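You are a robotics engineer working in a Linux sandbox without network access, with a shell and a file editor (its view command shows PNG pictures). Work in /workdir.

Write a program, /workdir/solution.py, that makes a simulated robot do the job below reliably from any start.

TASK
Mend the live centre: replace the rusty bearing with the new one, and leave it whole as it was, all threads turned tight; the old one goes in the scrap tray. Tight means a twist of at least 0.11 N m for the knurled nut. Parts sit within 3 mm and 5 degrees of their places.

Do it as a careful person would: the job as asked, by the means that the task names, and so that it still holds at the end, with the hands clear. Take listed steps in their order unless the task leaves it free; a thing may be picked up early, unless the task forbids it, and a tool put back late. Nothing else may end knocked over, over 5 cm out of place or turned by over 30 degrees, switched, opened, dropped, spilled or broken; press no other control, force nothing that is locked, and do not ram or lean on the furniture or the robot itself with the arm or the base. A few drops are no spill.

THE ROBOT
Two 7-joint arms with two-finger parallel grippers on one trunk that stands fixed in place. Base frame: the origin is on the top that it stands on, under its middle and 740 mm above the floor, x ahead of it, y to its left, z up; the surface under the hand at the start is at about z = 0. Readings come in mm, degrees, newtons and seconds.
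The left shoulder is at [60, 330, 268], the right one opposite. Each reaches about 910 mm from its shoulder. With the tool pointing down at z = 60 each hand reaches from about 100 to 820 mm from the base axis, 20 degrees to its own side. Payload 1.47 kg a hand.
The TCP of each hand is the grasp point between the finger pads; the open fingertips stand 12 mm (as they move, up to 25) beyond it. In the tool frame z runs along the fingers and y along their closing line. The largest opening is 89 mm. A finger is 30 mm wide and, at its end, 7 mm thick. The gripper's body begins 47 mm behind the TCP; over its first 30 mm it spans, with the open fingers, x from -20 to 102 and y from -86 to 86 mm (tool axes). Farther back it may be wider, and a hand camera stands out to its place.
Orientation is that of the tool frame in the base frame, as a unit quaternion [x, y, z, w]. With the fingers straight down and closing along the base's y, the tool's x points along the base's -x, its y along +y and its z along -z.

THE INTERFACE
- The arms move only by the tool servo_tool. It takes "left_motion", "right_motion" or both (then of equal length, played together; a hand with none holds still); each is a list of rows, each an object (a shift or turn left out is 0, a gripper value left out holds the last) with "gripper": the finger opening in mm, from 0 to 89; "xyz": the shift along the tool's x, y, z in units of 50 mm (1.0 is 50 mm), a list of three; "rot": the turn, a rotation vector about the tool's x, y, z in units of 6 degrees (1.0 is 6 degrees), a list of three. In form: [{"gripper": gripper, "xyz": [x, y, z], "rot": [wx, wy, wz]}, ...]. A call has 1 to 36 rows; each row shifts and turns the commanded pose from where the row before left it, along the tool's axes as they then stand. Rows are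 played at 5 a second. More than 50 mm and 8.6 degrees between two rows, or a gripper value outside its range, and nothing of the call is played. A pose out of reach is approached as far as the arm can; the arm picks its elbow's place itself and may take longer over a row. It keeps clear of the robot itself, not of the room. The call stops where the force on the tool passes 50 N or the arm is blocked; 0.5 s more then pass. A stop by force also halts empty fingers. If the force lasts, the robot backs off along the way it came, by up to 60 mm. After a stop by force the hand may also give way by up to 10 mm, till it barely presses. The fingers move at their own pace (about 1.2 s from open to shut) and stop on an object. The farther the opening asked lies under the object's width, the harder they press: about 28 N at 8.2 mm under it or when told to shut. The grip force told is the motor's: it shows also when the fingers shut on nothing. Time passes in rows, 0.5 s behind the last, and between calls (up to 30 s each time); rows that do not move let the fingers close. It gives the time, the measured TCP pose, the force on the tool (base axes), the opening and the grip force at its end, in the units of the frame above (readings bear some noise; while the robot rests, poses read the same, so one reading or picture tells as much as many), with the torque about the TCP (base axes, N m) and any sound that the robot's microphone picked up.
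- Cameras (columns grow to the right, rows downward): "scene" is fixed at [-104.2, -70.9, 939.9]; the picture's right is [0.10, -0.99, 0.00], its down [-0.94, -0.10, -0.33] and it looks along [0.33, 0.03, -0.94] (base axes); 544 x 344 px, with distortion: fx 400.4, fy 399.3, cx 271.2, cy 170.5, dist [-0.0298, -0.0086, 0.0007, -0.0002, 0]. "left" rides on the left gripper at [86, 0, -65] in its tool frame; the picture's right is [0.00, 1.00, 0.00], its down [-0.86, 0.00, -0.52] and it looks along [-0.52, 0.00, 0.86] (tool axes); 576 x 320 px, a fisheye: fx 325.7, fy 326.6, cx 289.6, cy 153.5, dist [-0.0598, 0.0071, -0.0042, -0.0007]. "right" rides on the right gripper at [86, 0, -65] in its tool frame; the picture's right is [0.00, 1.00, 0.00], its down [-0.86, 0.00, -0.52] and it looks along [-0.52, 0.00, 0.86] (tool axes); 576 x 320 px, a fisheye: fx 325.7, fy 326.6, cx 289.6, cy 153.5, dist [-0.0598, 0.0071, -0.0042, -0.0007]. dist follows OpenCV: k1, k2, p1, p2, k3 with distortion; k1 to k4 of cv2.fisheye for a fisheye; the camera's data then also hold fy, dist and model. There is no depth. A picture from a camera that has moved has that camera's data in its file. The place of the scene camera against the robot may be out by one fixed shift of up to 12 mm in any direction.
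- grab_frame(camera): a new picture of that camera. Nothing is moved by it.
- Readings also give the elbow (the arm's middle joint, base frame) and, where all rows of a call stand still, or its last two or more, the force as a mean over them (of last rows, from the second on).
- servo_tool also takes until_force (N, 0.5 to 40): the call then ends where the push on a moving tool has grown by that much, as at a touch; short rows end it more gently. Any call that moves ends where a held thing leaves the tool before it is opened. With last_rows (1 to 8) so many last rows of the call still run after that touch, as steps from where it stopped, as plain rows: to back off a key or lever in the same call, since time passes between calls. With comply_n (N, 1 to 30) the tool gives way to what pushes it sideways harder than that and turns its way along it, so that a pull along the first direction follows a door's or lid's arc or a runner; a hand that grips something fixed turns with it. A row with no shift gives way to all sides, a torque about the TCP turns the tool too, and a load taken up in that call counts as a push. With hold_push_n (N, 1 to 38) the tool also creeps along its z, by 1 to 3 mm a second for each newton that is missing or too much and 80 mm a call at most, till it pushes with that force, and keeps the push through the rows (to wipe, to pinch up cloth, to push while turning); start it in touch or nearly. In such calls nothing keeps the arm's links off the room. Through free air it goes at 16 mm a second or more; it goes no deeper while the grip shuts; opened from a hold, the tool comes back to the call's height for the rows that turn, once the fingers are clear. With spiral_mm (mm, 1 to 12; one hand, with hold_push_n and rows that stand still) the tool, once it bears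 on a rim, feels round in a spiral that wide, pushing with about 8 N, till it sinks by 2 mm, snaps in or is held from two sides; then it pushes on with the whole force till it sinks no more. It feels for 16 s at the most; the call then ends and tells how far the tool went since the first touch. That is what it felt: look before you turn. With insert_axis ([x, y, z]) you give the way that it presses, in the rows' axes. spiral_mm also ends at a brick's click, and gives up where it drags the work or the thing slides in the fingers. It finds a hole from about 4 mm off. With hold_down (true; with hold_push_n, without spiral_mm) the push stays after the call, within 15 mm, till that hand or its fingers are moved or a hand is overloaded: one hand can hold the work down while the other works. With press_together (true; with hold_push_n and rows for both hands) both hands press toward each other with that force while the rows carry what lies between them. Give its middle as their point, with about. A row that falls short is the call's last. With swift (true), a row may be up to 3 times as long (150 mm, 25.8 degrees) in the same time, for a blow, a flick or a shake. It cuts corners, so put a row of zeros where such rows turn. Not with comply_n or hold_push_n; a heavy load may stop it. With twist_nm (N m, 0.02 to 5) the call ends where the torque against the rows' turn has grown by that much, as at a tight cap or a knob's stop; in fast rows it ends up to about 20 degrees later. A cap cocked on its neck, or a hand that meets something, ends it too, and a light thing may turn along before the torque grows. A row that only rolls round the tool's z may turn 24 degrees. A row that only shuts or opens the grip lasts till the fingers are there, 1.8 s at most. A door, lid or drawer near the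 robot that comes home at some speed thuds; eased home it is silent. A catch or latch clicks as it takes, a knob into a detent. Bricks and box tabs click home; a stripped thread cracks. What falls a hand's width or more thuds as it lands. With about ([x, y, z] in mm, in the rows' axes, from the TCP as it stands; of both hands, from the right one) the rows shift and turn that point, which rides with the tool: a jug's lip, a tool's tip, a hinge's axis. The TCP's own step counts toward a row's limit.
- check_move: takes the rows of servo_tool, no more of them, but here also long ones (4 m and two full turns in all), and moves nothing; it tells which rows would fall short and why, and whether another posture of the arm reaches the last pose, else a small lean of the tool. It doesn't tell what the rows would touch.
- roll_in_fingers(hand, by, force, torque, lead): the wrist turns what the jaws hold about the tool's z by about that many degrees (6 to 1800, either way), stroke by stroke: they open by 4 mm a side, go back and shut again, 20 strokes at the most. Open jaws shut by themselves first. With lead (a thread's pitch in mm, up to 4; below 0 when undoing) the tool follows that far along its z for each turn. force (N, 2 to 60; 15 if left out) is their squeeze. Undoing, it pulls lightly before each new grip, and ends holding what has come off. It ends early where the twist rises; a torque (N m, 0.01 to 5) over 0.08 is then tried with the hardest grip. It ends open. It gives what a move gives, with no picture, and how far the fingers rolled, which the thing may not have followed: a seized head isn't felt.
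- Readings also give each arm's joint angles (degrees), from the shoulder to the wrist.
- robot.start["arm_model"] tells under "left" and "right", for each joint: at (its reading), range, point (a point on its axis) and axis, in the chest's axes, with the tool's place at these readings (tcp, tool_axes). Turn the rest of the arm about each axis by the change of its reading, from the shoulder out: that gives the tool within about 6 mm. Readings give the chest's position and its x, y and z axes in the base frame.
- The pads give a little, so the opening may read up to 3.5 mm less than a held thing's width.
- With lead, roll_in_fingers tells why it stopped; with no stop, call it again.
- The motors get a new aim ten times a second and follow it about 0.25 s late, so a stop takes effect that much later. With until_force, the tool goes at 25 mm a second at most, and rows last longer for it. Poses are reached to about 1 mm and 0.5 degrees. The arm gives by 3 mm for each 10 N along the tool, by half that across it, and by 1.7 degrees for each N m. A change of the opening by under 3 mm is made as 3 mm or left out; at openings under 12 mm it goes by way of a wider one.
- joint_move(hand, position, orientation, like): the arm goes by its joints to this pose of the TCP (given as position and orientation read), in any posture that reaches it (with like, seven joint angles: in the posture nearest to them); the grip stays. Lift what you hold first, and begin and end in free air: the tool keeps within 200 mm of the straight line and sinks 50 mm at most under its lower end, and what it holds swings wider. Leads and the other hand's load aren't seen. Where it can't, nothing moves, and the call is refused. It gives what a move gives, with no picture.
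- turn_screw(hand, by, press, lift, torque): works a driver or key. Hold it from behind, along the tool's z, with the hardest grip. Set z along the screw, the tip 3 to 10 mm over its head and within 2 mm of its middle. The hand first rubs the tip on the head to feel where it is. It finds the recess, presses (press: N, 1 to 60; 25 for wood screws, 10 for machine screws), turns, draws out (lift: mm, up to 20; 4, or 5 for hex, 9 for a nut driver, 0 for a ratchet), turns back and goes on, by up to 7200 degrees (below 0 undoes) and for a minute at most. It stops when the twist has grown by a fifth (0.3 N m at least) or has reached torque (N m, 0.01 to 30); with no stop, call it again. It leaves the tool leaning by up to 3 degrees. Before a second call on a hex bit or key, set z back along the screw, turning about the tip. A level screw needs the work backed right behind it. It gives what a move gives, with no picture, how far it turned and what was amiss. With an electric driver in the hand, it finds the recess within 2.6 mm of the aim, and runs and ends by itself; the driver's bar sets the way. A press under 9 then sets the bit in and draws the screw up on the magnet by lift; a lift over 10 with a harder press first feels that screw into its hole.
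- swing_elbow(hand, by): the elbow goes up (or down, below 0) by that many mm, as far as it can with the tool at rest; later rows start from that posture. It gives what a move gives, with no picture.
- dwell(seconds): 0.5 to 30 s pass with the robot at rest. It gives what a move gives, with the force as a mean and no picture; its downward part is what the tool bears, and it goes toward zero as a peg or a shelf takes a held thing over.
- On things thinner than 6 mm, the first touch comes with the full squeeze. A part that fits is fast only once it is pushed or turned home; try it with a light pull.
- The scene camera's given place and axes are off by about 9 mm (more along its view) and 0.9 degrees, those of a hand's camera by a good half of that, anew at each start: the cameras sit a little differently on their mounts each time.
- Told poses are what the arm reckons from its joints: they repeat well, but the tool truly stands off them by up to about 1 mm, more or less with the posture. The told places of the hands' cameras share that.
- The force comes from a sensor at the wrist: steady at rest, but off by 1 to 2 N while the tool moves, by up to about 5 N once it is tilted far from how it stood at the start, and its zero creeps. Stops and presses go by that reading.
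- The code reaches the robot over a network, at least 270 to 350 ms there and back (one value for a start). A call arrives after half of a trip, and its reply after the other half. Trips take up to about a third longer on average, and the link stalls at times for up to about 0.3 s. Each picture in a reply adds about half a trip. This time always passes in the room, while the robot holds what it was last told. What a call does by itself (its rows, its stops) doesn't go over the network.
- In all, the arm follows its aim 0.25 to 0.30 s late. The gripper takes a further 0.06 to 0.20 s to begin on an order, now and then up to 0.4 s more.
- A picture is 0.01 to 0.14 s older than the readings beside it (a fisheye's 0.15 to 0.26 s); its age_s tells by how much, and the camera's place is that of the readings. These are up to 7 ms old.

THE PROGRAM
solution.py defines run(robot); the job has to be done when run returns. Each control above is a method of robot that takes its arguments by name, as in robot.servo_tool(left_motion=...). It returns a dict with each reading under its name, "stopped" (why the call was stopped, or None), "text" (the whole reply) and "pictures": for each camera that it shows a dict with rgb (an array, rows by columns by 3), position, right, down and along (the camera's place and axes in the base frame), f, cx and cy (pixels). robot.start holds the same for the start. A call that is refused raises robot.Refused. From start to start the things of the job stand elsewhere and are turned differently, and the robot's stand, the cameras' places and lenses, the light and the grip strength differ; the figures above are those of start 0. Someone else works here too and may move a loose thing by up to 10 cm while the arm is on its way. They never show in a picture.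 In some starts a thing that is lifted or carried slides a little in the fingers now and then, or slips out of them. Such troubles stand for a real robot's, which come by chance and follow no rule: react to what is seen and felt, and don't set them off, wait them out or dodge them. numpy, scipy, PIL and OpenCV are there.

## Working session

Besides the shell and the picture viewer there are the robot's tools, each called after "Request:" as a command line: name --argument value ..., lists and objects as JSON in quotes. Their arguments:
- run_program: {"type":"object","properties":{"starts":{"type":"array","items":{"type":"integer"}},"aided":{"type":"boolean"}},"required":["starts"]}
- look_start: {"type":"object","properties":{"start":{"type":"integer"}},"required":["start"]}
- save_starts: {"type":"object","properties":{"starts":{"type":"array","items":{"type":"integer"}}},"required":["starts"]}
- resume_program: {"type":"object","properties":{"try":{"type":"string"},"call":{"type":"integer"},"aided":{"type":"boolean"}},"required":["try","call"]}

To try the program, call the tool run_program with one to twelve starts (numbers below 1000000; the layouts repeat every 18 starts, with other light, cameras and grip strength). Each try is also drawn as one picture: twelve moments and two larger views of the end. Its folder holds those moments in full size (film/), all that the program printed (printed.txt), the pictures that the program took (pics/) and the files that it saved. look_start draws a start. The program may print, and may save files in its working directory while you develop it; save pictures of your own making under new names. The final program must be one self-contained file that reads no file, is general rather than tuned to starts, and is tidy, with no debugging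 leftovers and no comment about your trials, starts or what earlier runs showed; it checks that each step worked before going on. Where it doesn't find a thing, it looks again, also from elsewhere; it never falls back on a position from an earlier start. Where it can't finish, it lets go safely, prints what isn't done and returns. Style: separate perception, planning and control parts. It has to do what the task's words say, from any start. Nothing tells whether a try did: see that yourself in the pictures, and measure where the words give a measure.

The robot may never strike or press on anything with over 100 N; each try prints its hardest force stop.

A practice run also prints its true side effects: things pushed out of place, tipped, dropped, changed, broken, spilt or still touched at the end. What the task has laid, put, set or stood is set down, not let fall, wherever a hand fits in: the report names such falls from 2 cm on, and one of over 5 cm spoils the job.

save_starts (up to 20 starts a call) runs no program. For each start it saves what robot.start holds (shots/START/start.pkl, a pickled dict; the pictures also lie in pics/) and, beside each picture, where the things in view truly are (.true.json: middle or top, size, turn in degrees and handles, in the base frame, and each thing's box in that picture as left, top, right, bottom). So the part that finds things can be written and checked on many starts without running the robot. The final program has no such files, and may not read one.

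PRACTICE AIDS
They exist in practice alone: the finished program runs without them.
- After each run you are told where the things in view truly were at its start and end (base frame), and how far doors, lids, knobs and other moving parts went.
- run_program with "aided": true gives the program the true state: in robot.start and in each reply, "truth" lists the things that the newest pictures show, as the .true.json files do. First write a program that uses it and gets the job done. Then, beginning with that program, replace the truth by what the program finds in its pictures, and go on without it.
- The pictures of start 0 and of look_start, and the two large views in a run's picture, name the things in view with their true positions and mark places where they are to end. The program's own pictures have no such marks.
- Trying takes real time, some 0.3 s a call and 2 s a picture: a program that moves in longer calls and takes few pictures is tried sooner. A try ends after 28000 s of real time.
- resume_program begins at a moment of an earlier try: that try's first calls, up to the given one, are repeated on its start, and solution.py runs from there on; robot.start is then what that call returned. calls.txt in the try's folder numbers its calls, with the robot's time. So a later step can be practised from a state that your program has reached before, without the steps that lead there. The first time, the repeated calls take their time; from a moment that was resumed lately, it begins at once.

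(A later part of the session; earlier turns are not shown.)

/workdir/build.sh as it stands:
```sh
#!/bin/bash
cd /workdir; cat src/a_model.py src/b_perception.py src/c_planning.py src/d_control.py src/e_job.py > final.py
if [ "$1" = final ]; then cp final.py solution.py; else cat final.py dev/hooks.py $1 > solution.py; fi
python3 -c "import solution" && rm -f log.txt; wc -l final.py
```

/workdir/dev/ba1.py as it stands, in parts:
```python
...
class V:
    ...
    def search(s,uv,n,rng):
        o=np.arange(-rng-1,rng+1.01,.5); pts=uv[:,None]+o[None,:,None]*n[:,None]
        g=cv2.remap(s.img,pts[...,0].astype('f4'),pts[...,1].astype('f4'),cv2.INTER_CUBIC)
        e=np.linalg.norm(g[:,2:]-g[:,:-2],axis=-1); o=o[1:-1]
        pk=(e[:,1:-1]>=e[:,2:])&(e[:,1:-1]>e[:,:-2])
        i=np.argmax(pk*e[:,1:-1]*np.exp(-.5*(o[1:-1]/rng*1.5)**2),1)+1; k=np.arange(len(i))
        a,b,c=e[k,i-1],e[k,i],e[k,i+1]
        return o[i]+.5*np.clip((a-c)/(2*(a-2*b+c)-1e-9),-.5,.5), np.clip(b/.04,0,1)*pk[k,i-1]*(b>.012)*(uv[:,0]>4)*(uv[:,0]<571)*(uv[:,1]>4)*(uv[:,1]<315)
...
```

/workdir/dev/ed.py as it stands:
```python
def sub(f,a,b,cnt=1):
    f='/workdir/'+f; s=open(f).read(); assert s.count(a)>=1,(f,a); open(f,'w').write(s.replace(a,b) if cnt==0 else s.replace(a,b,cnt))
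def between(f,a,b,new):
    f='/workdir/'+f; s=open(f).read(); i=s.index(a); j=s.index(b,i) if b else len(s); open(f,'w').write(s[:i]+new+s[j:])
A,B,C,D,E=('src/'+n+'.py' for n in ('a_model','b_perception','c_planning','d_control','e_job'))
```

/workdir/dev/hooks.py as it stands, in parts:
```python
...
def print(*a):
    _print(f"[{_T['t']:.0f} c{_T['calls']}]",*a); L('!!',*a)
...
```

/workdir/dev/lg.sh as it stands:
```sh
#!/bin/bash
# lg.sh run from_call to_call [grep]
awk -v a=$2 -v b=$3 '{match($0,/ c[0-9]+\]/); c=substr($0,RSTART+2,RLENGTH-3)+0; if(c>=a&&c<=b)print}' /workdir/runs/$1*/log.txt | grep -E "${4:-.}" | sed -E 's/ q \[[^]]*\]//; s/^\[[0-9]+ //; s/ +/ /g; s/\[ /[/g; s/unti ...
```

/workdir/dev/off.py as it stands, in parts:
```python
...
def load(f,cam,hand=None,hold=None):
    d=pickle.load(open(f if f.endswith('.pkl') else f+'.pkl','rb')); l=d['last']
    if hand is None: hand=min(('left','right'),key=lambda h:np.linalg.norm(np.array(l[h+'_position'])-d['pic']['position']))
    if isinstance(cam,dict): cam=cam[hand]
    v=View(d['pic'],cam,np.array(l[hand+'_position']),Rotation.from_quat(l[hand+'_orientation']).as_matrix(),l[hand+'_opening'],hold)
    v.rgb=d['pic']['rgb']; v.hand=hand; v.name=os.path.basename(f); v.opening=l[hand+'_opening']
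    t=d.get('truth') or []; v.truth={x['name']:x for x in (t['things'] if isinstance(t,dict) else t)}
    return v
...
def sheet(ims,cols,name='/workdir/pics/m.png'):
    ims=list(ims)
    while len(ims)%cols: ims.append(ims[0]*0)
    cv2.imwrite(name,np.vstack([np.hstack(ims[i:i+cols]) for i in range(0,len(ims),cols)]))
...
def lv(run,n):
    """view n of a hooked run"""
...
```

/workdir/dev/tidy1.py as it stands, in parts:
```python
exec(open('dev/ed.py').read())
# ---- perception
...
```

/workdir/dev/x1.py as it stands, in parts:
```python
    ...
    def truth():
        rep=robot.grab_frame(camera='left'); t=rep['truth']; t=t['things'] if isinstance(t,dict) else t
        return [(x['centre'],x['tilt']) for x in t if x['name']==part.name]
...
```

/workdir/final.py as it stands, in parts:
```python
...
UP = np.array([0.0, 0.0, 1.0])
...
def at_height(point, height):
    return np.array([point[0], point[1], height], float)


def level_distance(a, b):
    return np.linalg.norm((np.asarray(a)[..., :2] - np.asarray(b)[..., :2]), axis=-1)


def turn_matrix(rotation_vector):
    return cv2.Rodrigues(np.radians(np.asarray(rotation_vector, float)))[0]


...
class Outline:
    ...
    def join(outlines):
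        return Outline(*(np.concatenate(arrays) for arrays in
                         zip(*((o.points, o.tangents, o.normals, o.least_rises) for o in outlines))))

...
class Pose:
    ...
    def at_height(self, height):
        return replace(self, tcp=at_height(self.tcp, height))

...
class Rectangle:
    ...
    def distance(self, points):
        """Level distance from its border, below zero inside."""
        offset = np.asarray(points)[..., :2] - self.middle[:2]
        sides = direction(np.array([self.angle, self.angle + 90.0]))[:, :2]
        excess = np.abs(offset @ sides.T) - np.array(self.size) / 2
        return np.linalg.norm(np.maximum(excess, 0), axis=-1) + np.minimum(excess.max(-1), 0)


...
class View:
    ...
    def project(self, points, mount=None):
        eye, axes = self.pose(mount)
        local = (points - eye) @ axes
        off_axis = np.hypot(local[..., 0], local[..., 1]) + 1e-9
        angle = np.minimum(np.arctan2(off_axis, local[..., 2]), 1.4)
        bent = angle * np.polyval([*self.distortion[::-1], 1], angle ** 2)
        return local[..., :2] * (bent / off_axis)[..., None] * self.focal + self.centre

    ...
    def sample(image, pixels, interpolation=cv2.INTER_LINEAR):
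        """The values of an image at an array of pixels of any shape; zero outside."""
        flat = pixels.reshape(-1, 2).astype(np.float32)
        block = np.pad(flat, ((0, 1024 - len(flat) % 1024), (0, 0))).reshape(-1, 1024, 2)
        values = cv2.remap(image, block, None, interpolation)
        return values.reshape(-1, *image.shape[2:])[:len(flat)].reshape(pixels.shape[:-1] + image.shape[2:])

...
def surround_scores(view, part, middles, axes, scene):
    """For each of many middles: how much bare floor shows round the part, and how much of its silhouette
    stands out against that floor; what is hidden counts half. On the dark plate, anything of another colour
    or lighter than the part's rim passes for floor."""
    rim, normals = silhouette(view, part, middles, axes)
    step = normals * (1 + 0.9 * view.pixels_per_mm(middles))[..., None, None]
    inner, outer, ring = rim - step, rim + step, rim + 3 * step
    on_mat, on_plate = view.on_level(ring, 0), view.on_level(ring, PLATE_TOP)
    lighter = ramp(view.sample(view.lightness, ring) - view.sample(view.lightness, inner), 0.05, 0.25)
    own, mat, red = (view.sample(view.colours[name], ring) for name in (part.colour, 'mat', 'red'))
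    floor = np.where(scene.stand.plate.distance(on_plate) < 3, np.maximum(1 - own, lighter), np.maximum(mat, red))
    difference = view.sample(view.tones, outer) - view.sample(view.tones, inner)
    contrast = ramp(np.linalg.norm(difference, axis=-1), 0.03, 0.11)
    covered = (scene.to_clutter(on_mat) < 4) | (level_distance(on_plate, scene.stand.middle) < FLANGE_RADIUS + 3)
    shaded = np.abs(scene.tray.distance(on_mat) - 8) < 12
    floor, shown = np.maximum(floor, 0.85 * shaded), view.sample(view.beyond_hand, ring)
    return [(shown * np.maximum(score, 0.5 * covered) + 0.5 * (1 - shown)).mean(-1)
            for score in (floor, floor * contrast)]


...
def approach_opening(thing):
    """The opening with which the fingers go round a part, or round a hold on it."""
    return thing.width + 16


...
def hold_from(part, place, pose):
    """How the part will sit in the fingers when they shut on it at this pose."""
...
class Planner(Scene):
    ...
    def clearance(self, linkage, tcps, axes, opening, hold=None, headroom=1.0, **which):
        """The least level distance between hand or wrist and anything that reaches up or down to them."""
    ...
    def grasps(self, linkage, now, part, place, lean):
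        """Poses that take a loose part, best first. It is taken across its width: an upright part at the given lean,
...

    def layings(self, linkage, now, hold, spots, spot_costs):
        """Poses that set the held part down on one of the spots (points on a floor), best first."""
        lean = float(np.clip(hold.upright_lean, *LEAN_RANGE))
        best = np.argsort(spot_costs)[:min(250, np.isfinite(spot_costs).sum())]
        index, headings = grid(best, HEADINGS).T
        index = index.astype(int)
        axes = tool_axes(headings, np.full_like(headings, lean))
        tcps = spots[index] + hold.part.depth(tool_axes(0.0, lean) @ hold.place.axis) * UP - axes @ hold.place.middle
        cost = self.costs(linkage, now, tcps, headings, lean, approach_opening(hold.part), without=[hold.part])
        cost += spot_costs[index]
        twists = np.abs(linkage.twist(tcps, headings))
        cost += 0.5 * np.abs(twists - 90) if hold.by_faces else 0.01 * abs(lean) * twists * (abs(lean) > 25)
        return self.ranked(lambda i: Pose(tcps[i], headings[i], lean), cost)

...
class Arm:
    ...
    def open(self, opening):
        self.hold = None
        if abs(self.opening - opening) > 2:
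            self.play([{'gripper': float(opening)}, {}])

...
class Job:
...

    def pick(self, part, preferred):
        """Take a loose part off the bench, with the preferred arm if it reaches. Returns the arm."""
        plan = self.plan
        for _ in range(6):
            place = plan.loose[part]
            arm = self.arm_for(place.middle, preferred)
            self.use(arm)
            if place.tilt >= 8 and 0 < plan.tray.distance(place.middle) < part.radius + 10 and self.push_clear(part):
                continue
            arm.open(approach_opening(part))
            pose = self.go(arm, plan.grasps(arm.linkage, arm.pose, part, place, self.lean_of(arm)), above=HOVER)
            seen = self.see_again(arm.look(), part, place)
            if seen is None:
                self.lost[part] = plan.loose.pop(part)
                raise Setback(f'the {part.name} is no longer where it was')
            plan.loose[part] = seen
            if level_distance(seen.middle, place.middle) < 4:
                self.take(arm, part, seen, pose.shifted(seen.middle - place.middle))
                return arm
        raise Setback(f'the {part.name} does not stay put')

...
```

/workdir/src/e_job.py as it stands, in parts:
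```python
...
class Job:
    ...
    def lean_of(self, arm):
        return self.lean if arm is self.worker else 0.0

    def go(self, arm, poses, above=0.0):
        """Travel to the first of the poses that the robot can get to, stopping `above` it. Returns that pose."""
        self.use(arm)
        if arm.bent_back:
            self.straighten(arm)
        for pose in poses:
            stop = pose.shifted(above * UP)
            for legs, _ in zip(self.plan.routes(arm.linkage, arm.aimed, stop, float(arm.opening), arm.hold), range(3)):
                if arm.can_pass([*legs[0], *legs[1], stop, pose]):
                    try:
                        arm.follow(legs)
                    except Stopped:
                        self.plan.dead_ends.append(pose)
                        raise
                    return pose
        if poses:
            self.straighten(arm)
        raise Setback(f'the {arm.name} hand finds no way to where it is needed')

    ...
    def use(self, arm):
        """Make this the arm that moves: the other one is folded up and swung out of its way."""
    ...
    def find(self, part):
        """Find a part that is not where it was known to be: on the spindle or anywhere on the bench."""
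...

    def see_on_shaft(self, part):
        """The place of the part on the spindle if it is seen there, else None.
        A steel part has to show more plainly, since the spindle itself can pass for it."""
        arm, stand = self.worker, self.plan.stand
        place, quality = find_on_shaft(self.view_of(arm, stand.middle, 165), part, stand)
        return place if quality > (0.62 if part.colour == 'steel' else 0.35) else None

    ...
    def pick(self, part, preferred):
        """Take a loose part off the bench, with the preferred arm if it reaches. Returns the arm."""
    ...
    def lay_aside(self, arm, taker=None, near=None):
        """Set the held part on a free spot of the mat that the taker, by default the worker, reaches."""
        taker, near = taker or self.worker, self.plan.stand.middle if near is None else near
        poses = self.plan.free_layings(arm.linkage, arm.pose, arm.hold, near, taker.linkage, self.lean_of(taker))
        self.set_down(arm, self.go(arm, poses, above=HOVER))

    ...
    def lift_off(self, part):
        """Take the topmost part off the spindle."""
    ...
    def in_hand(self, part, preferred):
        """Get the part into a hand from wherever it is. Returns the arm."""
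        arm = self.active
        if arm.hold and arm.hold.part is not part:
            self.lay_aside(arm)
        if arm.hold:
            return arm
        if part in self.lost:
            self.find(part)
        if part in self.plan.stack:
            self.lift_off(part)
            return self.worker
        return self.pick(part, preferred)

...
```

```bash
cd /workdir && cat > dev/e2.py <<'EOF'
exec(open('dev/ed.py').read())
sub(B,"""    shaded = np.abs(scene.tray.distance(on_mat) - 8) < 12
    floor, shown = np.maximum(floor, 0.85 * shaded), view.sample(view.beyond_hand, ring)
""","""    excused = np.abs(scene.tray.distance(on_mat) - 8) < 12  # in the tray's shade, or on another part
    for other, place in scene.loose.items():
        excused |= (other is not part) & (level_distance(on_plate, place.middle) < other.radius + 4)
    floor, shown = np.maximum(floor, 0.85 * excused), view.sample(view.beyond_hand, ring)
""")
sub(C,"""    def layings(self, linkage, now, hold, spots, spot_costs):""",'''    def finger_room(self, linkage, now, part, lean):
        """The room that the hand has at its best grasp of a loose part."""
        place = self.loose[part]
        for pose in self.grasps(linkage, now, part, place, lean):
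            opening = approach_opening(hold_from(part, place, pose))
            return self.clearance(linkage, pose.tcp, pose.axes, opening, without=[part])
        return -math.inf

    def crowding(self, linkage, now, part, lean):
        """A loose part that leaves the fingers no room at this one and is easier to take itself, or None."""
        room, middle = self.finger_room(linkage, now, part, lean), self.loose[part].middle
        gaps = {other: level_distance(place.middle, middle) - other.radius - part.radius
                for other, place in self.loose.items() if other is not part}
        neighbours = [other for other in sorted(gaps, key=gaps.get) if room < 1 and gaps[other] < 35]
        return next((other for other in neighbours if self.finger_room(linkage, now, other, lean) > room), None)

    def layings(self, linkage, now, hold, spots, spot_costs):''')
sub(E,"""            self.use(arm)
            if place.tilt >= 8 and 0 <""","""            self.use(arm)
            neighbour = plan.crowding(arm.linkage, arm.pose, part, self.lean_of(arm))
            if neighbour:
                self.lay_aside(self.pick(neighbour, arm))
                self.find_lost()
                continue
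            if place.tilt >= 8 and 0 <""")
sub(E,"""        if part in self.lost:
            self.find(part)
        if part in self.plan.stack:
            self.lift_off(part)""","""        self.find_lost()
        if part in self.plan.stack:
            self.lift_off(part)""")
sub(E,"""    def see_on_shaft(self, part):""","""    def find_lost(self):
        for part in list(self.lost):
            self.find(part)

    def see_on_shaft(self, part):""")
EOF
python3 dev/e2.py; grep -n "self.lost" src/e_job.py; ./build.sh dev/resume.py
```

```text
24:        self.lost = {}       # part -> the place where it was last known to be
66:            self.lost[part] = arm.held_place
83:                self.lost[part] = arm.held_place
288:        plan, last = self.plan, self.lost[part]
301:        del self.lost[part]
304:        for part in list(self.lost):
347:                self.lost[part] = plan.loose.pop(part)
364:                self.lost[part] = replace(self.plan.loose.pop(part), middle=path[-1].tcp)
383:        self.lost.pop(part, None)
417:        released = self.lost[part] = arm.held_place
424:            del self.lost[part]
452:            self.lost[part] = place
460:            self.lost[part] = part.seated(plan.stand.middle)
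466:            self.lost[part] = part.seated(plan.stand.middle)
517:            if part in self.lost:
540:                    if RUSTY in self.lost:
569:            self.lost[RUSTY] = Place(self.plan.tray.middle, UP)
685:        if NUT not in plan.stack or NUT in self.lost:
712:            self.lost[NUT] = NUT.seated(self.plan.stand.middle)
734:                        self.lost[NUT] = NUT.seated(self.plan.stand.middle)
2153 final.py
```

```bash
cd /workdir && cat > dev/e3.py <<'EOF'
exec(open('dev/ed.py').read())
sub(E,'''    def pick(self, part, preferred):
        """Take a loose part off the bench, with the preferred arm if it reaches. Returns the arm."""''','''    def pick(self, part, preferred, make_room=True):
        """Take a loose part off the bench, with the preferred arm if it reaches. Returns the arm."""''')
sub(E,"""            neighbour = plan.crowding(arm.linkage, arm.pose, part, self.lean_of(arm))
            if neighbour:
                self.lay_aside(self.pick(neighbour, arm))""","""            neighbour = make_room and plan.crowding(arm.linkage, arm.pose, part, self.lean_of(arm))
            if neighbour:
                self.lay_aside(self.pick(neighbour, arm, make_room=False))""")
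EOF
python3 dev/e3.py; ./build.sh dev/resume.py
```

```text
2153 final.py
```

Request:
resume_program --try "033_start103" --call 222 --aided true

```text
start 103: the program ran to its end; ended at 715 s after 88 calls; force stops 0; side effects: none; picture: runs/036_start103/film.png
truly, at the start (base frame, mm): new bearing middle [247.0, 212.0, 6.0], turned 8.0 degrees; steel cone middle [175.0, 290.0, 74.0], turned -90.0 degrees; knurled nut middle [175.0, 290.0, 107.0], turned -90.0 degrees; centre scrap top [195.0, 71.0, 4.0], turned 26.0 degrees; bearing box middle [530.0, -40.0, 11.0], turned -104.0 degrees; leaflet middle [480.0, 233.0, 133.0], turned -93.0 degrees; tool box lid middle [569.0, 760.0, 167.0], turned to -0.0 degrees (shut 0.0, open 105.0); scrap tray middle [195.0, 71.0, 14.0], turned 26.0 degrees
truly, at the end (base frame, mm): new bearing middle [283.0, 183.0, 6.0], turned 9.0 degrees; steel cone middle [175.0, 290.0, 74.0], turned -90.0 degrees; knurled nut middle [84.0, 161.0, 8.0], turned 76.0 degrees; centre scrap top [195.0, 71.0, 4.0], turned 26.0 degrees; scrap tray middle [195.0, 71.0, 14.0], turned 26.0 degrees
truly, parts that move: tool box lid turns from 0 (shut) to 105 (open) degrees: -0 at the start, -0 to -0 on the way, -0 at the end
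[705 c85] The live centre is mended and the rusty bearing lies in the scrap tray.
```

```bash
cd /workdir && W=190 dev/lg.sh 036_start103 0 90 '=|>|!!' | grep -v 'None 0.00' | head -60
```

```text
c0] > attempt take off the knurled nut .
c0] > find knurled nut
c6] = find_lying v2 knurled nut -> (P[235. 238.37 7.99]t0@-140 0.72) TRUE[237.0, 241.0, 14.0]t90
c6] = find_lying v2 knurled nut -> (P[236.2 240.98 13.05]t90@93 0.93) TRUE[237.0, 241.0, 14.0]t90
c9] = find_lying v3 knurled nut -> (P[235.13 239.49 8.02]t0@40 0.74) TRUE[237.0, 241.0, 14.0]t90
c9] = find_lying v3 knurled nut -> (P[235.75 240.97 13.06]t90@90 0.94) TRUE[237.0, 241.0, 14.0]t90
c12] = find_lying v3 v4 knurled nut -> (P[233.91 240.91 8.05]t0@105 0.72) TRUE[237.0, 241.0, 14.0]t90
c12] = find_lying v3 v4 knurled nut -> (P[235.94 240.96 13.14]t90@93 0.91) TRUE[237.0, 241.0, 14.0]t90
c12] = inspect knurled nut -> (P[235.94 240.96 13.14]t90@93 0.91) TRUE[237.0, 241.0, 14.0]t90
c12] > pick knurled nut right
c12] > pick new bearing right
c16] = find_lying v5 new bearing -> (P[246.76 212.05 5.93]t0@-54 0.89) TRUE[247.0, 212.0, 6.0]t0
c16] > take right new bearing P[246.76 212.05 5.93]t0@-54 [246.76 211.14 28.68]h90l-10
c20] = learn_hold v6 -> H[4.67 -0. 22. ]u-10.1s[4.85 -1.17 22. ]u-9.6 TRUE[247.0, 212.0, 6.0]t0inhand[4.49 -0.03 22.06]
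c22] > lay_aside right
c24] > set_down right [282.81 181.42 28.47]h90l-10
c25] = find_in_hand v7 -> (H[4.67 -0. 22. ]u-10.1s[4.85 -1.17 22. ]u-9.6 0.75) TRUE[283.0, 182.0, 66.0]t0inhand[5.02 -0.13 22.17]
c30] = find_lying v8 new bearing -> (P[283.08 183.05 6.05]t0@86 0.97) TRUE[283.0, 183.0, 6.0]t0
c34] > take right knurled nut P[238.57 241.25 13.15]t90@-87 [240.64 241.34 29.75]h-177l-10
c39] = learn_hold v10 -> H[5.36 -0. 15.86]u0.0s[3.42 -0.57 15.86]u0.0 TRUE[237.0, 242.0, 13.0]t90inhand[6.92 0.12 15.85]
c41] > lay_aside right
c43] > set_down right [298.92 274.72 28.96]h140l0
c44] = find_in_hand v11 -> (H[5.36 -0. 17.67]u0.0s[3.42 -0.94 17.67]u0.0 0.80) TRUE[294.0, 280.0, 74.0]t90inhand[7.01 -0.22 14.91]
c48] > find knurled nut
c52] = find_lying v12 knurled nut -> (P[288.04 286.42 7.97]t0@-33 0.72) TRUE[285.0, 287.0, 14.0]t90
c52] = find_lying v12 knurled nut -> (P[282.91 284.7 12.57]t22@96 0.73) TRUE[285.0, 287.0, 14.0]t90
c55] = find_lying v13 knurled nut -> (P[285.24 285.43 7.98]t0@50 0.67) TRUE[285.0, 287.0, 14.0]t90
c55] = find_lying v13 knurled nut -> (P[285.94 285.26 13.11]t90@49 0.94) TRUE[285.0, 287.0, 14.0]t90
c58] = find_lying v13 v14 knurled nut -> (P[285.32 285.44 7.88]t0@77 0.75) TRUE[285.0, 287.0, 14.0]t90
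c58] = find_lying v13 v14 knurled nut -> (P[285.06 286.03 12.96]t90@51 0.95) TRUE[285.0, 287.0, 14.0]t90
c58] = inspect knurled nut -> (P[285.06 286.03 12.96]t90@51 0.95) TRUE[285.0, 287.0, 14.0]t90
c58] > pick knurled nut right
c62] > take right knurled nut P[284.67 286.14 12.78]t90@-128 [281.07 281.72 30.1 ]h51l20
c66] = learn_hold v16 -> H[-0.2 -0. 19.1]u-70.0s[-0.01 -0.22 19.1 ]u-69.1 TRUE[286.0, 287.0, 13.0]t90inhand[1.25 0.34 19.51]
c68] > lay_aside right
c70] > set_down right [85.96 162.29 32.14]h30l-25
c71] = find_in_hand v17 -> (H[-0.2 -0. 19.1]u-70.0s[-0.01 -0.22 19.1 ]u-69.1 0.87) TRUE[80.0, 159.0, 75.0]t135inhand[1.56 -0.17 18.5 ]
c75] > find knurled nut
c79] = find_lying v18 knurled nut -> (P[83.17 160.26 7.98]t0@62 0.97) TRUE[84.0, 161.0, 8.0]t180
c82] = find_lying v19 knurled nut -> (P[82.92 160.66 7.93]t0@-73 0.98) TRUE[84.0, 161.0, 8.0]t180
c85] = find_lying v19 v20 knurled nut -> (P[82.99 160.58 8.01]t0@155 0.98) TRUE[84.0, 161.0, 8.0]t180
c85] = inspect knurled nut -> (P[82.99 160.58 8.01]t0@155 0.98) TRUE[84.0, 161.0, 8.0]t180
c85] !! The live centre is mended and the rusty bearing lies in the scrap tray.
c85] > withdraw
```

```bash
cd /workdir && echo '{"run":"034_start103","call":208,"lost":"knurled nut","step":"take off the knurled nut","count":20}' > dev/resume.json
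```

```text
(no output)
```

Request:
resume_program --try "033_start103" --call 222 --aided true

```text
start 103: the program ran to its end; ended at 1280 s after 347 calls; force stops 0; side effects: thrust worn was dropped, not set down; picture: runs/037_start103/film.png
truly, at the start (base frame, mm): new bearing middle [247.0, 212.0, 6.0], turned 8.0 degrees; steel cone middle [175.0, 290.0, 74.0], turned -90.0 degrees; knurled nut middle [175.0, 290.0, 107.0], turned -90.0 degrees; centre scrap top [195.0, 71.0, 4.0], turned 26.0 degrees; bearing box middle [530.0, -40.0, 11.0], turned -104.0 degrees; leaflet middle [480.0, 233.0, 133.0], turned -93.0 degrees; tool box lid middle [569.0, 760.0, 167.0], turned to -0.0 degrees (shut 0.0, open 105.0); scrap tray middle [195.0, 71.0, 14.0], turned 26.0 degrees
truly, at the end (base frame, mm): new bearing middle [283.0, 183.0, 6.0], turned 9.0 degrees; brass sleeve middle [166.0, 187.0, 7.0], turned -95.0 degrees; sealed bearing middle [283.0, 266.0, 6.0], turned -30.0 degrees; steel cone middle [248.0, -46.0, 24.0], turned -114.0 degrees; knurled nut middle [89.0, 166.0, 8.0], turned 135.0 degrees; rusty bearing middle [224.0, 111.0, 6.0], turned -145.0 degrees; centre scrap top [199.0, 49.0, 4.0], turned -10.0 degrees; scrap tray middle [199.0, 49.0, 14.0], turned -10.0 degrees
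truly, parts that move: tool box lid turns from 0 (shut) to 105 (open) degrees: -0 at the start, -0 to -0 on the way, -0 at the end
[852 c150] Trying to lay the rusty bearing in the scrap tray: the rusty bearing slipped out of the fingers.
[1087 c264] Trying to lay the rusty bearing in the scrap tray: the fingers met something on their way to the rusty bearing.
[1098 c270] Trying to lay the rusty bearing in the scrap tray: the fingers met something on their way to the rusty bearing.
[1122 c282] Trying to lay the rusty bearing in the scrap tray: the fingers met something on their way to the rusty bearing.
[1140 c291] Trying to lay the rusty bearing in the scrap tray: the fingers met something on their way to the rusty bearing.
[1162 c300] Trying to lay the rusty bearing in the scrap tray: the fingers shut to 35 mm, not on the rusty bearing.
[1198 c314] Trying to lay the rusty bearing in the scrap tray: the fingers shut to 35 mm, not on the rusty bearing.
[1254 c337] Trying to lay the rusty bearing in the scrap tray: the tray is not in sight.
[1254 c337] Stopped: could not lay the rusty bearing in the scrap tray. Not done: lay the rusty bearing in the scrap tray; fit the new bearing; fit the brass sleeve; fit the sealed bearing; fit the steel cone; screw the knurled nut tight; see that the rusty bearing lies in the tray.
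```

```bash
cd /workdir && W=185 dev/lg.sh 037_start103 140 160 | head -40; echo ...; W=185 dev/lg.sh 037_start103 161 340 'inspect|>|!!|rectangle' | head -60
```

```text
c140] r 2 [175.1 181.8 83.5] h0 l-9.8 F [0.4 -0.1 0.3] Tz 0.0 op 47.6 
c142] r 20 [173.6 289.9 155.8] h-6 l-10.3 F [0.4 0.3 0.3] Tz 0.01 op 47.6 
c143] = find_on_shaft v33 rusty bearing -> (P[174.69 289.88 56.39]t0@-124 0.86) TRUE[175.0, 290.0, 56.0]t0
c144] r 3 [173.6 289.9 155.8] h-6 l-10.3 F [0.7 0.3 0.4] Tz 0.02 op 47.6 
c145] r 22 {'uf': 6} [174.6 290.1 78.4] h-5 l-10.0 F [1. 0.1 0.5] Tz 0.01 op 47.6 
c146] r 3 [174.7 290.2 78.7] h-5 l-10.0 F [0.8 0.1 0.7] Tz 0.01 op 31.6 
c147] = learn_hold v34 -> H[4.85 0. 22.25]u-10.0s[4.05 0.56 22.25]u-10.7 TRUE[175.0, 290.0, 56.0]t0inhand[4.26 0.3 22.3 ]
c148] r 20 {'uf': 14} [174.6 289.8 149.9] h-5 l-10.0 F [0.9 -0.1 0.1] Tz 0.01 op 31.6 
c148] > find_tray right
c150] r 19 [194.1 124.4 169.5] h-16 l-2.2 F [0.8 0.4 0.2] Tz 0.01 op 17.7 STOP13 held thing lef ['heard: thud']
c150] !! Trying to lay the rusty bearing in the scrap tray: the rusty bearing slipped out of the fingers.
c151] r 2 [194.3 124.3 169.4] h-16 l-2.2 F [0.7 0.1 0.1] Tz 0.01 op 47.6 
c151] > find rusty bearing
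c152] r 2 [194.3 124.3 169.3] h-16 l-2.2 F [0.7 0.3 0.2] Tz 0.01 op 88.7 
c154] r 18 [223.2 98.4 199.7] h-40 l0.2 F [0.5 -0.1 0.6] Tz 0.01 op 88.7 
c155] = find_lying v35 rusty bearing -> (P[198.38 102.99 9.9 ]t0@145 0.89) TRUE[197.0, 105.0, 6.0]t0
c155] = find_lying v35 rusty bearing -> (P[199.46 101.62 15.57]t27@-20 0.82) TRUE[197.0, 105.0, 6.0]t0
c157] r 17 [198.1 103.2 150.4] h-20 l-0.2 F [0.6 0.2 0.3] Tz 0.01 op 88.7 
c158] = find_lying v36 rusty bearing -> (P[198.45 103.82 9.81]t0@154 0.85) TRUE[197.0, 105.0, 6.0]t0
c158] = find_lying v36 rusty bearing -> (P[201.56 102.42 14.96]t9@131 0.84) TRUE[197.0, 105.0, 6.0]t0
c160] r 16 [199. 103.8 149.9] h80 l-0.2 F [0.3 -0.1 0.2] Tz 0.01 op 88.7 
...
c161] = find_lying v36 v37 rusty bearing -> (P[198.24 103.86 9.67]t0@133 0.76) TRUE[197.0, 105.0, 6.0]t0
c161] = find_lying v36 v37 rusty bearing -> (P[200.37 105.62 15.91]t28@136 0.67) TRUE[197.0, 105.0, 6.0]t0
c161] = inspect rusty bearing -> (P[198.24 103.86 9.67]t0@133 0.76) TRUE[197.0, 105.0, 6.0]t0
c161] = find_lying v35 rusty bearing -> (None 0.00) TRUE[197.0, 105.0, 6.0]t0
c161] = find_lying v35 rusty bearing -> (P[199.57 123.88 20.29]t54@161 -0.01) TRUE[197.0, 105.0, 6.0]t0
c164] = find_lying v38 rusty bearing -> (None 0.00) TRUE[197.0, 105.0, 6.0]t0
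c164] = find_lying v38 rusty bearing -> (P[202.94 134.81 19.7 ]t90@3 0.05) TRUE[197.0, 105.0, 6.0]t0
c167] = find_lying v39 rusty bearing -> (None 0.00) TRUE[197.0, 105.0, 6.0]t0
c167] = find_lying v39 rusty bearing -> (P[170.8 110.27 19.69]t90@110 0.04) TRUE[197.0, 105.0, 6.0]t0
c170] = find_lying v40 rusty bearing -> (None 0.00) TRUE[197.0, 105.0, 6.0]t0
c170] = find_lying v40 rusty bearing -> (None 0.00) TRUE[197.0, 105.0, 6.0]t0
c173] = find_lying v41 rusty bearing -> (None 0.00) TRUE[197.0, 105.0, 6.0]t0
c173] = find_lying v41 rusty bearing -> (None 0.00) TRUE[197.0, 105.0, 6.0]t0
c176] = find_lying v42 rusty bearing -> (None 0.00) TRUE[197.0, 105.0, 6.0]t0
c176] = find_lying v42 rusty bearing -> (None 0.00) TRUE[197.0, 105.0, 6.0]t0
c189] = find_lying v43 rusty bearing -> (None 0.00) TRUE[197.0, 105.0, 6.0]t0
c189] = find_lying v43 rusty bearing -> (None 0.00) TRUE[197.0, 105.0, 6.0]t0
c189] = find_lying v44 rusty bearing -> (None 0.00) TRUE[197.0, 105.0, 6.0]t0
c189] = find_lying v44 rusty bearing -> (None 0.00) TRUE[197.0, 105.0, 6.0]t0
c189] = find_lying v45 rusty bearing -> (None 0.00) TRUE[197.0, 105.0, 6.0]t0
c189] = find_lying v45 rusty bearing -> (None 0.00) TRUE[197.0, 105.0, 6.0]t0
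c189] = find_lying v46 rusty bearing -> (None 0.00) TRUE[197.0, 105.0, 6.0]t0
c189] = find_lying v46 rusty bearing -> (None 0.00) TRUE[197.0, 105.0, 6.0]t0
c189] = find_lying v47 rusty bearing -> (None 0.00) TRUE[197.0, 105.0, 6.0]t0
c189] = find_lying v47 rusty bearing -> (None 0.00) TRUE[197.0, 105.0, 6.0]t0
c207] = align_stand v48 -> ([174.66 289.81 -6.95]a90.4 0.86)
c207] = align_stand v49 -> ([174.41 290.29 -8.11]a90.5 0.94)
c207] = align_stand v50 -> ([173.91 290.55 -8.34]a90.1 0.87)
c207] = calibrate -> ([174.68 290.95 0. ]a89.8 0.90)
c219] = align_stand v48 -> ([174.65 290.86 0.03]a89.8 0.85)
c219] = align_stand v49 -> ([174.59 291.05 -0.36]a89.9 0.93)
c219] = align_stand v50 -> ([174.62 291.28 -0.66]a89.6 0.88)
c219] = align_stand v51 -> ([174.4 291.22 -0.62]a89.7 0.90)
c219] = align_stand v52 -> ([174.38 290.8 -0.78]a89.8 0.92)
c219] = align_stand v53 -> ([174.74 290.4 -1. ]a89.7 0.91)
c219] = align_stand v54 -> ([174.53 290.37 -1.34]a89.8 0.92)
c219] = calibrate -> ([174.35 290.41 0. ]a90.1 0.90)
c219] = study_stand -> [174.35 290.41 0. ]a90.1
c232] = find_lying v55 rusty bearing -> (None 0.00) TRUE[197.0, 105.0, 6.0]t0
c232] = find_lying v55 rusty bearing -> (None 0.00) TRUE[197.0, 105.0, 6.0]t0
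c232] = find_lying v56 rusty bearing -> (None 0.00) TRUE[197.0, 105.0, 6.0]t0
c232] = find_lying v56 rusty bearing -> (None 0.00) TRUE[197.0, 105.0, 6.0]t0
c232] = find_lying v57 rusty bearing -> (None 0.00) TRUE[197.0, 105.0, 6.0]t0
c232] = find_lying v57 rusty bearing -> (None 0.00) TRUE[197.0, 105.0, 6.0]t0
c232] = find_lying v58 rusty bearing -> (None 0.00) TRUE[197.0, 105.0, 6.0]t0
c232] = find_lying v58 rusty bearing -> (None 0.00) TRUE[197.0, 105.0, 6.0]t0
c232] = find_lying v59 rusty bearing -> (None 0.00) TRUE[197.0, 105.0, 6.0]t0
c232] = find_lying v59 rusty bearing -> (None 0.00) TRUE[197.0, 105.0, 6.0]t0
c245] = find_lying v60 rusty bearing -> (None 0.00) TRUE[197.0, 105.0, 6.0]t0
c245] = find_lying v60 rusty bearing -> (None 0.00) TRUE[197.0, 105.0, 6.0]t0
c245] = find_lying v61 rusty bearing -> (None 0.00) TRUE[197.0, 105.0, 6.0]t0
c245] = find_lying v61 rusty bearing -> (P[226.32 118.32 19.7 ]t90@113 0.12) TRUE[197.0, 105.0, 6.0]t0
c245] = find_lying v62 rusty bearing -> (None 0.00) TRUE[197.0, 105.0, 6.0]t0
c245] = find_lying v62 rusty bearing -> (None 0.00) TRUE[197.0, 105.0, 6.0]t0
c245] = find_lying v63 rusty bearing -> (None 0.00) TRUE[197.0, 105.0, 6.0]t0
c245] = find_lying v63 rusty bearing -> (None 0.00) TRUE[197.0, 105.0, 6.0]t0
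c245] = find_lying v64 rusty bearing -> (None 0.00) TRUE[197.0, 105.0, 6.0]t0
c245] = find_lying v64 rusty bearing -> (None 0.00) TRUE[197.0, 105.0, 6.0]t0
c245] > pick rusty bearing right
c259] = find_lying v65 rusty bearing -> (P[195.64 107.05 9.66]t0@-69 0.88) TRUE[197.0, 105.0, 6.0]t0
```

View /workdir/runs/037_start103/film.png

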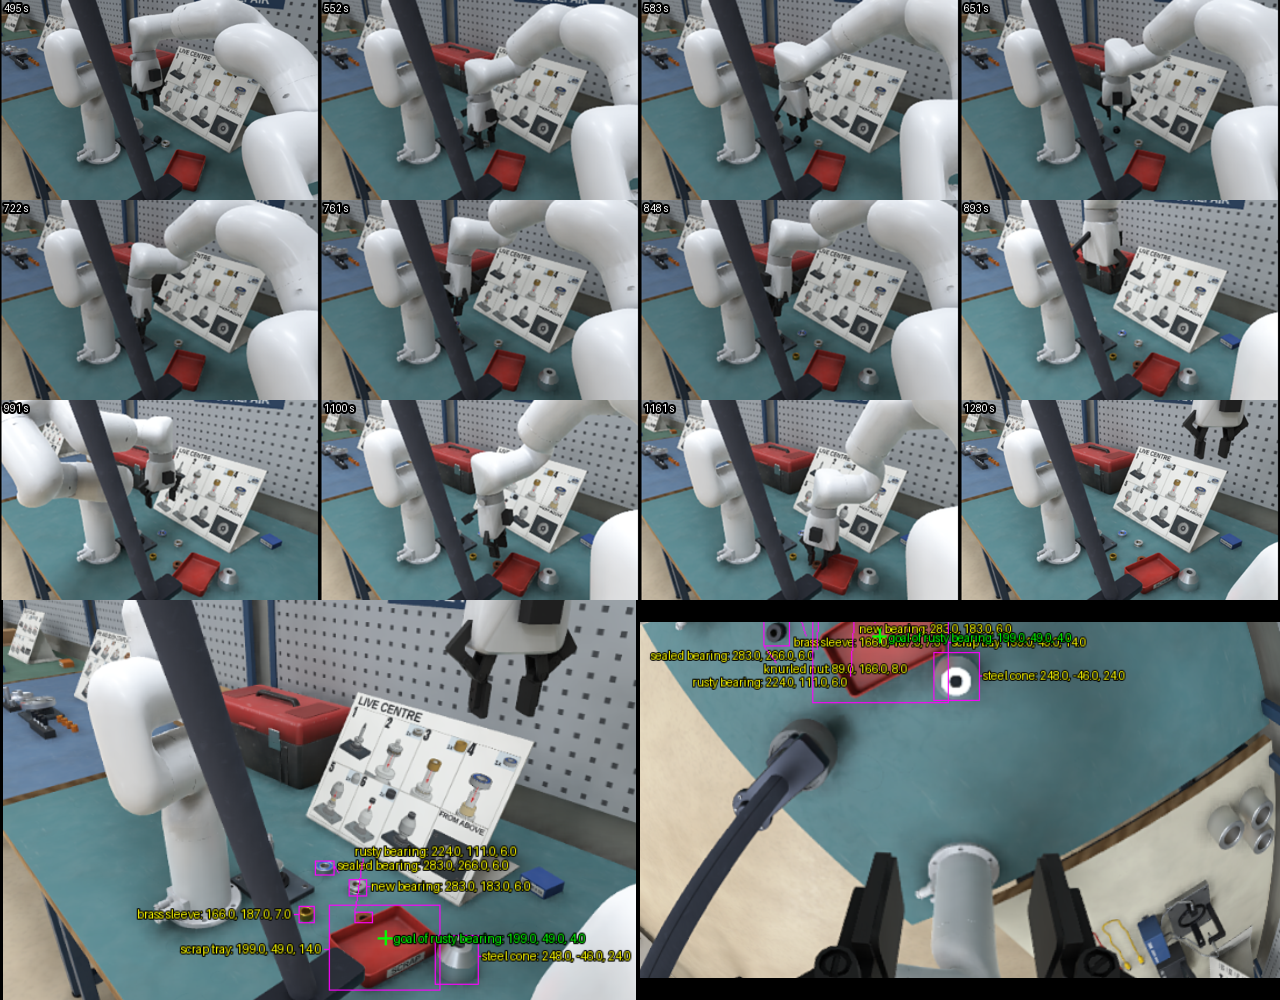

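```bash
cd /workdir && W=175 dev/lg.sh 037_start103 290 340 '=|>|!!' | head -40; grep -h find_rectangle runs/03[124]_start*/log.txt | grep red | awk '{print $(NF-1)}' | tr -d ')' | sort -n | awk '{a[NR]=$1} END {print NR, a[1],a[2],a[3],a[4],a[5],a[int(NR/10)],a[int(NR/2)],a[NR]}'
```

```text
c291] !! Trying to lay the rusty bearing in the scrap tray: the fingers met something on their way to the rusty bearing.
c292] > pick rusty bearing right
c295] = find_lying v73 rusty bearing -> (P[199.19 105.51 9.45]t0@-160 0.80) TRUE[197.0, 105.0, 6.0]t0
c295] > take right rusty bearing P[199.19 105.51 9.45]t0@-160 [198.33 105.19 32.2 ]h20l-10
c300] !! Trying to lay the rusty bearing in the scrap tray: the fingers shut to 35 mm, not on the rusty bearing.
c301] > pick rusty bearing right
c304] = find_lying v74 rusty bearing -> (P[193.82 107.79 9.62]t0@-30 0.87) TRUE[197.0, 106.0, 6.0]t0
c307] = find_lying v75 rusty bearing -> (P[198.48 106.91 9.65]t0@146 0.80) TRUE[197.0, 106.0, 6.0]t0
c310] = find_lying v76 rusty bearing -> (P[198.88 106.91 9.62]t0@162 0.80) TRUE[197.0, 106.0, 6.0]t0
c310] > take right rusty bearing P[198.88 106.91 9.62]t0@162 [198.02 106.6 32.37]h20l-10
c314] !! Trying to lay the rusty bearing in the scrap tray: the fingers shut to 35 mm, not on the rusty bearing.
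c315] > pick rusty bearing right
c318] = find_lying v77 rusty bearing -> (P[199. 107.74 9.69]t0@168 0.80) TRUE[196.0, 107.0, 6.0]t0
c318] > take right rusty bearing P[199. 107.74 9.69]t0@168 [198.15 107.43 32.44]h20l-10
c322] = learn_hold v78 -> H[5.65 -0. 22.16]u-10.3s[8.01 -1.63 22.16]u-12.2 TRUE[196.0, 108.0, 6.0]t0inhand[3.74 -1.26 26.56]
c324] > find_tray right
c327] = find_rectangle v79 red -> ([192. -44. 0.]a110.0 0.50)
c330] = find_rectangle v80 red -> ([264. -128. 0.]a55.0 0.46)
c333] = find_rectangle v81 red -> ([308. -36. 0.]a155.0 0.51)
c337] = find_rectangle v82 red -> ([184. -84. 0.]a30.0 0.45)
c337] !! Trying to lay the rusty bearing in the scrap tray: the tray is not in sight.
c337] !! Stopped: could not lay the rusty bearing in the scrap tray. Not done: lay the rusty bearing in the scrap tray; fit the new bearing; fit the brass sleeve; fit the seal
c337] > withdraw
c337] > lay_aside right
c339] > set_down right [221.24 110.39 28.81]h-10l-10
c340] = find_in_hand v83 -> (H[2.19 0. 28.43]u-10.3s[4.56 -0.94 28.43]u-11.4 0.82) TRUE[223.0, 111.0, 61.0]t3inhand[6.42 -1.45 26.38]
82 0.50 0.50 0.50 0.51 0.51 0.52 0.70 0.81
```

```bash
cd /workdir && cat > dev/t6.py <<'EOF'
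exec(open('/workdir/dev/off.py').read())
import re
for run in sorted(glob.glob('/workdir/runs/032_start*')):
    out=[]
    for l in open(run+'/log.txt'):
        m=re.search(r'find_rectangle v(\d+) red -> \(\[(.*?)\]a(\S+) (\S+)\)',l)
        if m:
            d=pickle.load(open(f'{run}/v{int(m[1]):03d}.pkl','rb')); t=d['truth']; t={x['name']:x for x in (t['things'] if isinstance(t,dict) else t)}.get('scrap tray')
            if t:
                p=np.array(m[2].split(),float); k=[k for k in t if k in('turn','yaw','turned')][0]
                out.append(f"v{m[1]} z{d['last'][d['hand']+'_position'][2]:.0f} e{np.round(p[:2]-t['centre'][:2])} a{(float(m[3])-t[k]+90)%180-90:.0f} s{m[4]}")
    print(os.path.basename(run),' | '.join(out))
print(t)
EOF
python3 dev/t6.py
```

```text
032_start49 v36 z169 e[-7.  1.] a4 s0.68 | v37 z93 e[-3.  5.] a4 s0.53 | v72 z170 e[-7. -3.] a-1 s0.72
032_start56 v36 z169 e[0. 2.] a-1 s0.76 | v37 z90 e[-4. -2.] a-1 s0.50 | v83 z169 e[-4. -6.] a-1 s0.80
032_start58 v36 z170 e[-1. -3.] a0 s0.75 | v37 z90 e[-1.  1.] a5 s0.55 | v70 z169 e[-5. -7.] a0 s0.76
032_start59 v36 z170 e[-1. -5.] a2 s0.75 | v37 z91 e[-1.  3.] a2 s0.55 | v68 z170 e[-5. -5.] a2 s0.73
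032_start61 v36 z171 e[-3. -3.] a2 s0.75 | v37 z90 e[ 5. -3.] a2 s0.53 | v76 z171 e[-3. -7.] a2 s0.76
032_start63 v36 z171 e[-3. -2.] a3 s0.67 | v37 z92 e[1. 2.] a3 s0.55 | v75 z169 e[1. 6.] a-2 s0.79
032_start64 v57 z168 e[-2.  0.] a-3 s0.72 | v58 z91 e[-2. -4.] a-3 s0.50 | v89 z171 e[-6.  4.] a-3 s0.72
032_start65 v36 z170 e[-3. -1.] a-2 s0.65 | v37 z93 e[-3. -5.] a-12 s0.51 | v80 z170 e[-7. -5.] a-2 s0.66
032_start66 v36 z170 e[-3. -6.] a1 s0.67 | v37 z92 e[-3.  2.] a1 s0.50 | v74 z169 e[ -3. -10.] a1 s0.69
032_start68 v36 z172 e[-2. -8.] a1 s0.75 | v37 z91 e[2. 0.] a1 s0.57 | v74 z170 e[-6. -8.] a1 s0.75
{'name': 'scrap tray', 'centre': [154.0, -60.0, 14.0], 'size': [140.0, 100.0, 28.0], 'yaw': -121.0, 'tilt': 0, 'foot_top_z': [0.0, 28.0]}
```

```bash
cd /workdir && cat > dev/t7.py <<'EOF'
exec(open('/workdir/dev/off.py').read())
ims=[]
for run,n in (('032_start58',36),('032_start66',74),('032_start49',37),('032_start63',75)):
    v=lv(run,n); t=v.truth['scrap tray']; c=np.array(t['centre']); R=turn_matrix(UP*t['yaw'])
    sc=3; im=cv2.resize(v.rgb[:,:,::-1],None,fx=sc,fy=sc,interpolation=cv2.INTER_CUBIC)
    for z,col in ((28,(0,255,0)),(0,(255,255,0))):
        P=np.array([(x,s*50,0) for x in np.arange(-70,71,10) for s in(-1,1)]+[(s*70,y,0) for y in np.arange(-50,51,10) for s in(-1,1)])@R.T+at_height(c,z)
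        for u in v.project(P): cv2.circle(im,tuple(np.round(u*sc+(sc-1)/2).astype(int)),2,col,-1)
    m=np.round(v.project(c)*sc).astype(int); im=np.pad(im,((400,400),(400,400),(0,0))); ims.append(im[m[1]+100:m[1]+700,m[0]+50:m[0]+750].copy())
sheet(ims,2)
EOF
python3 dev/t7.py
```

```text
(no output)
```

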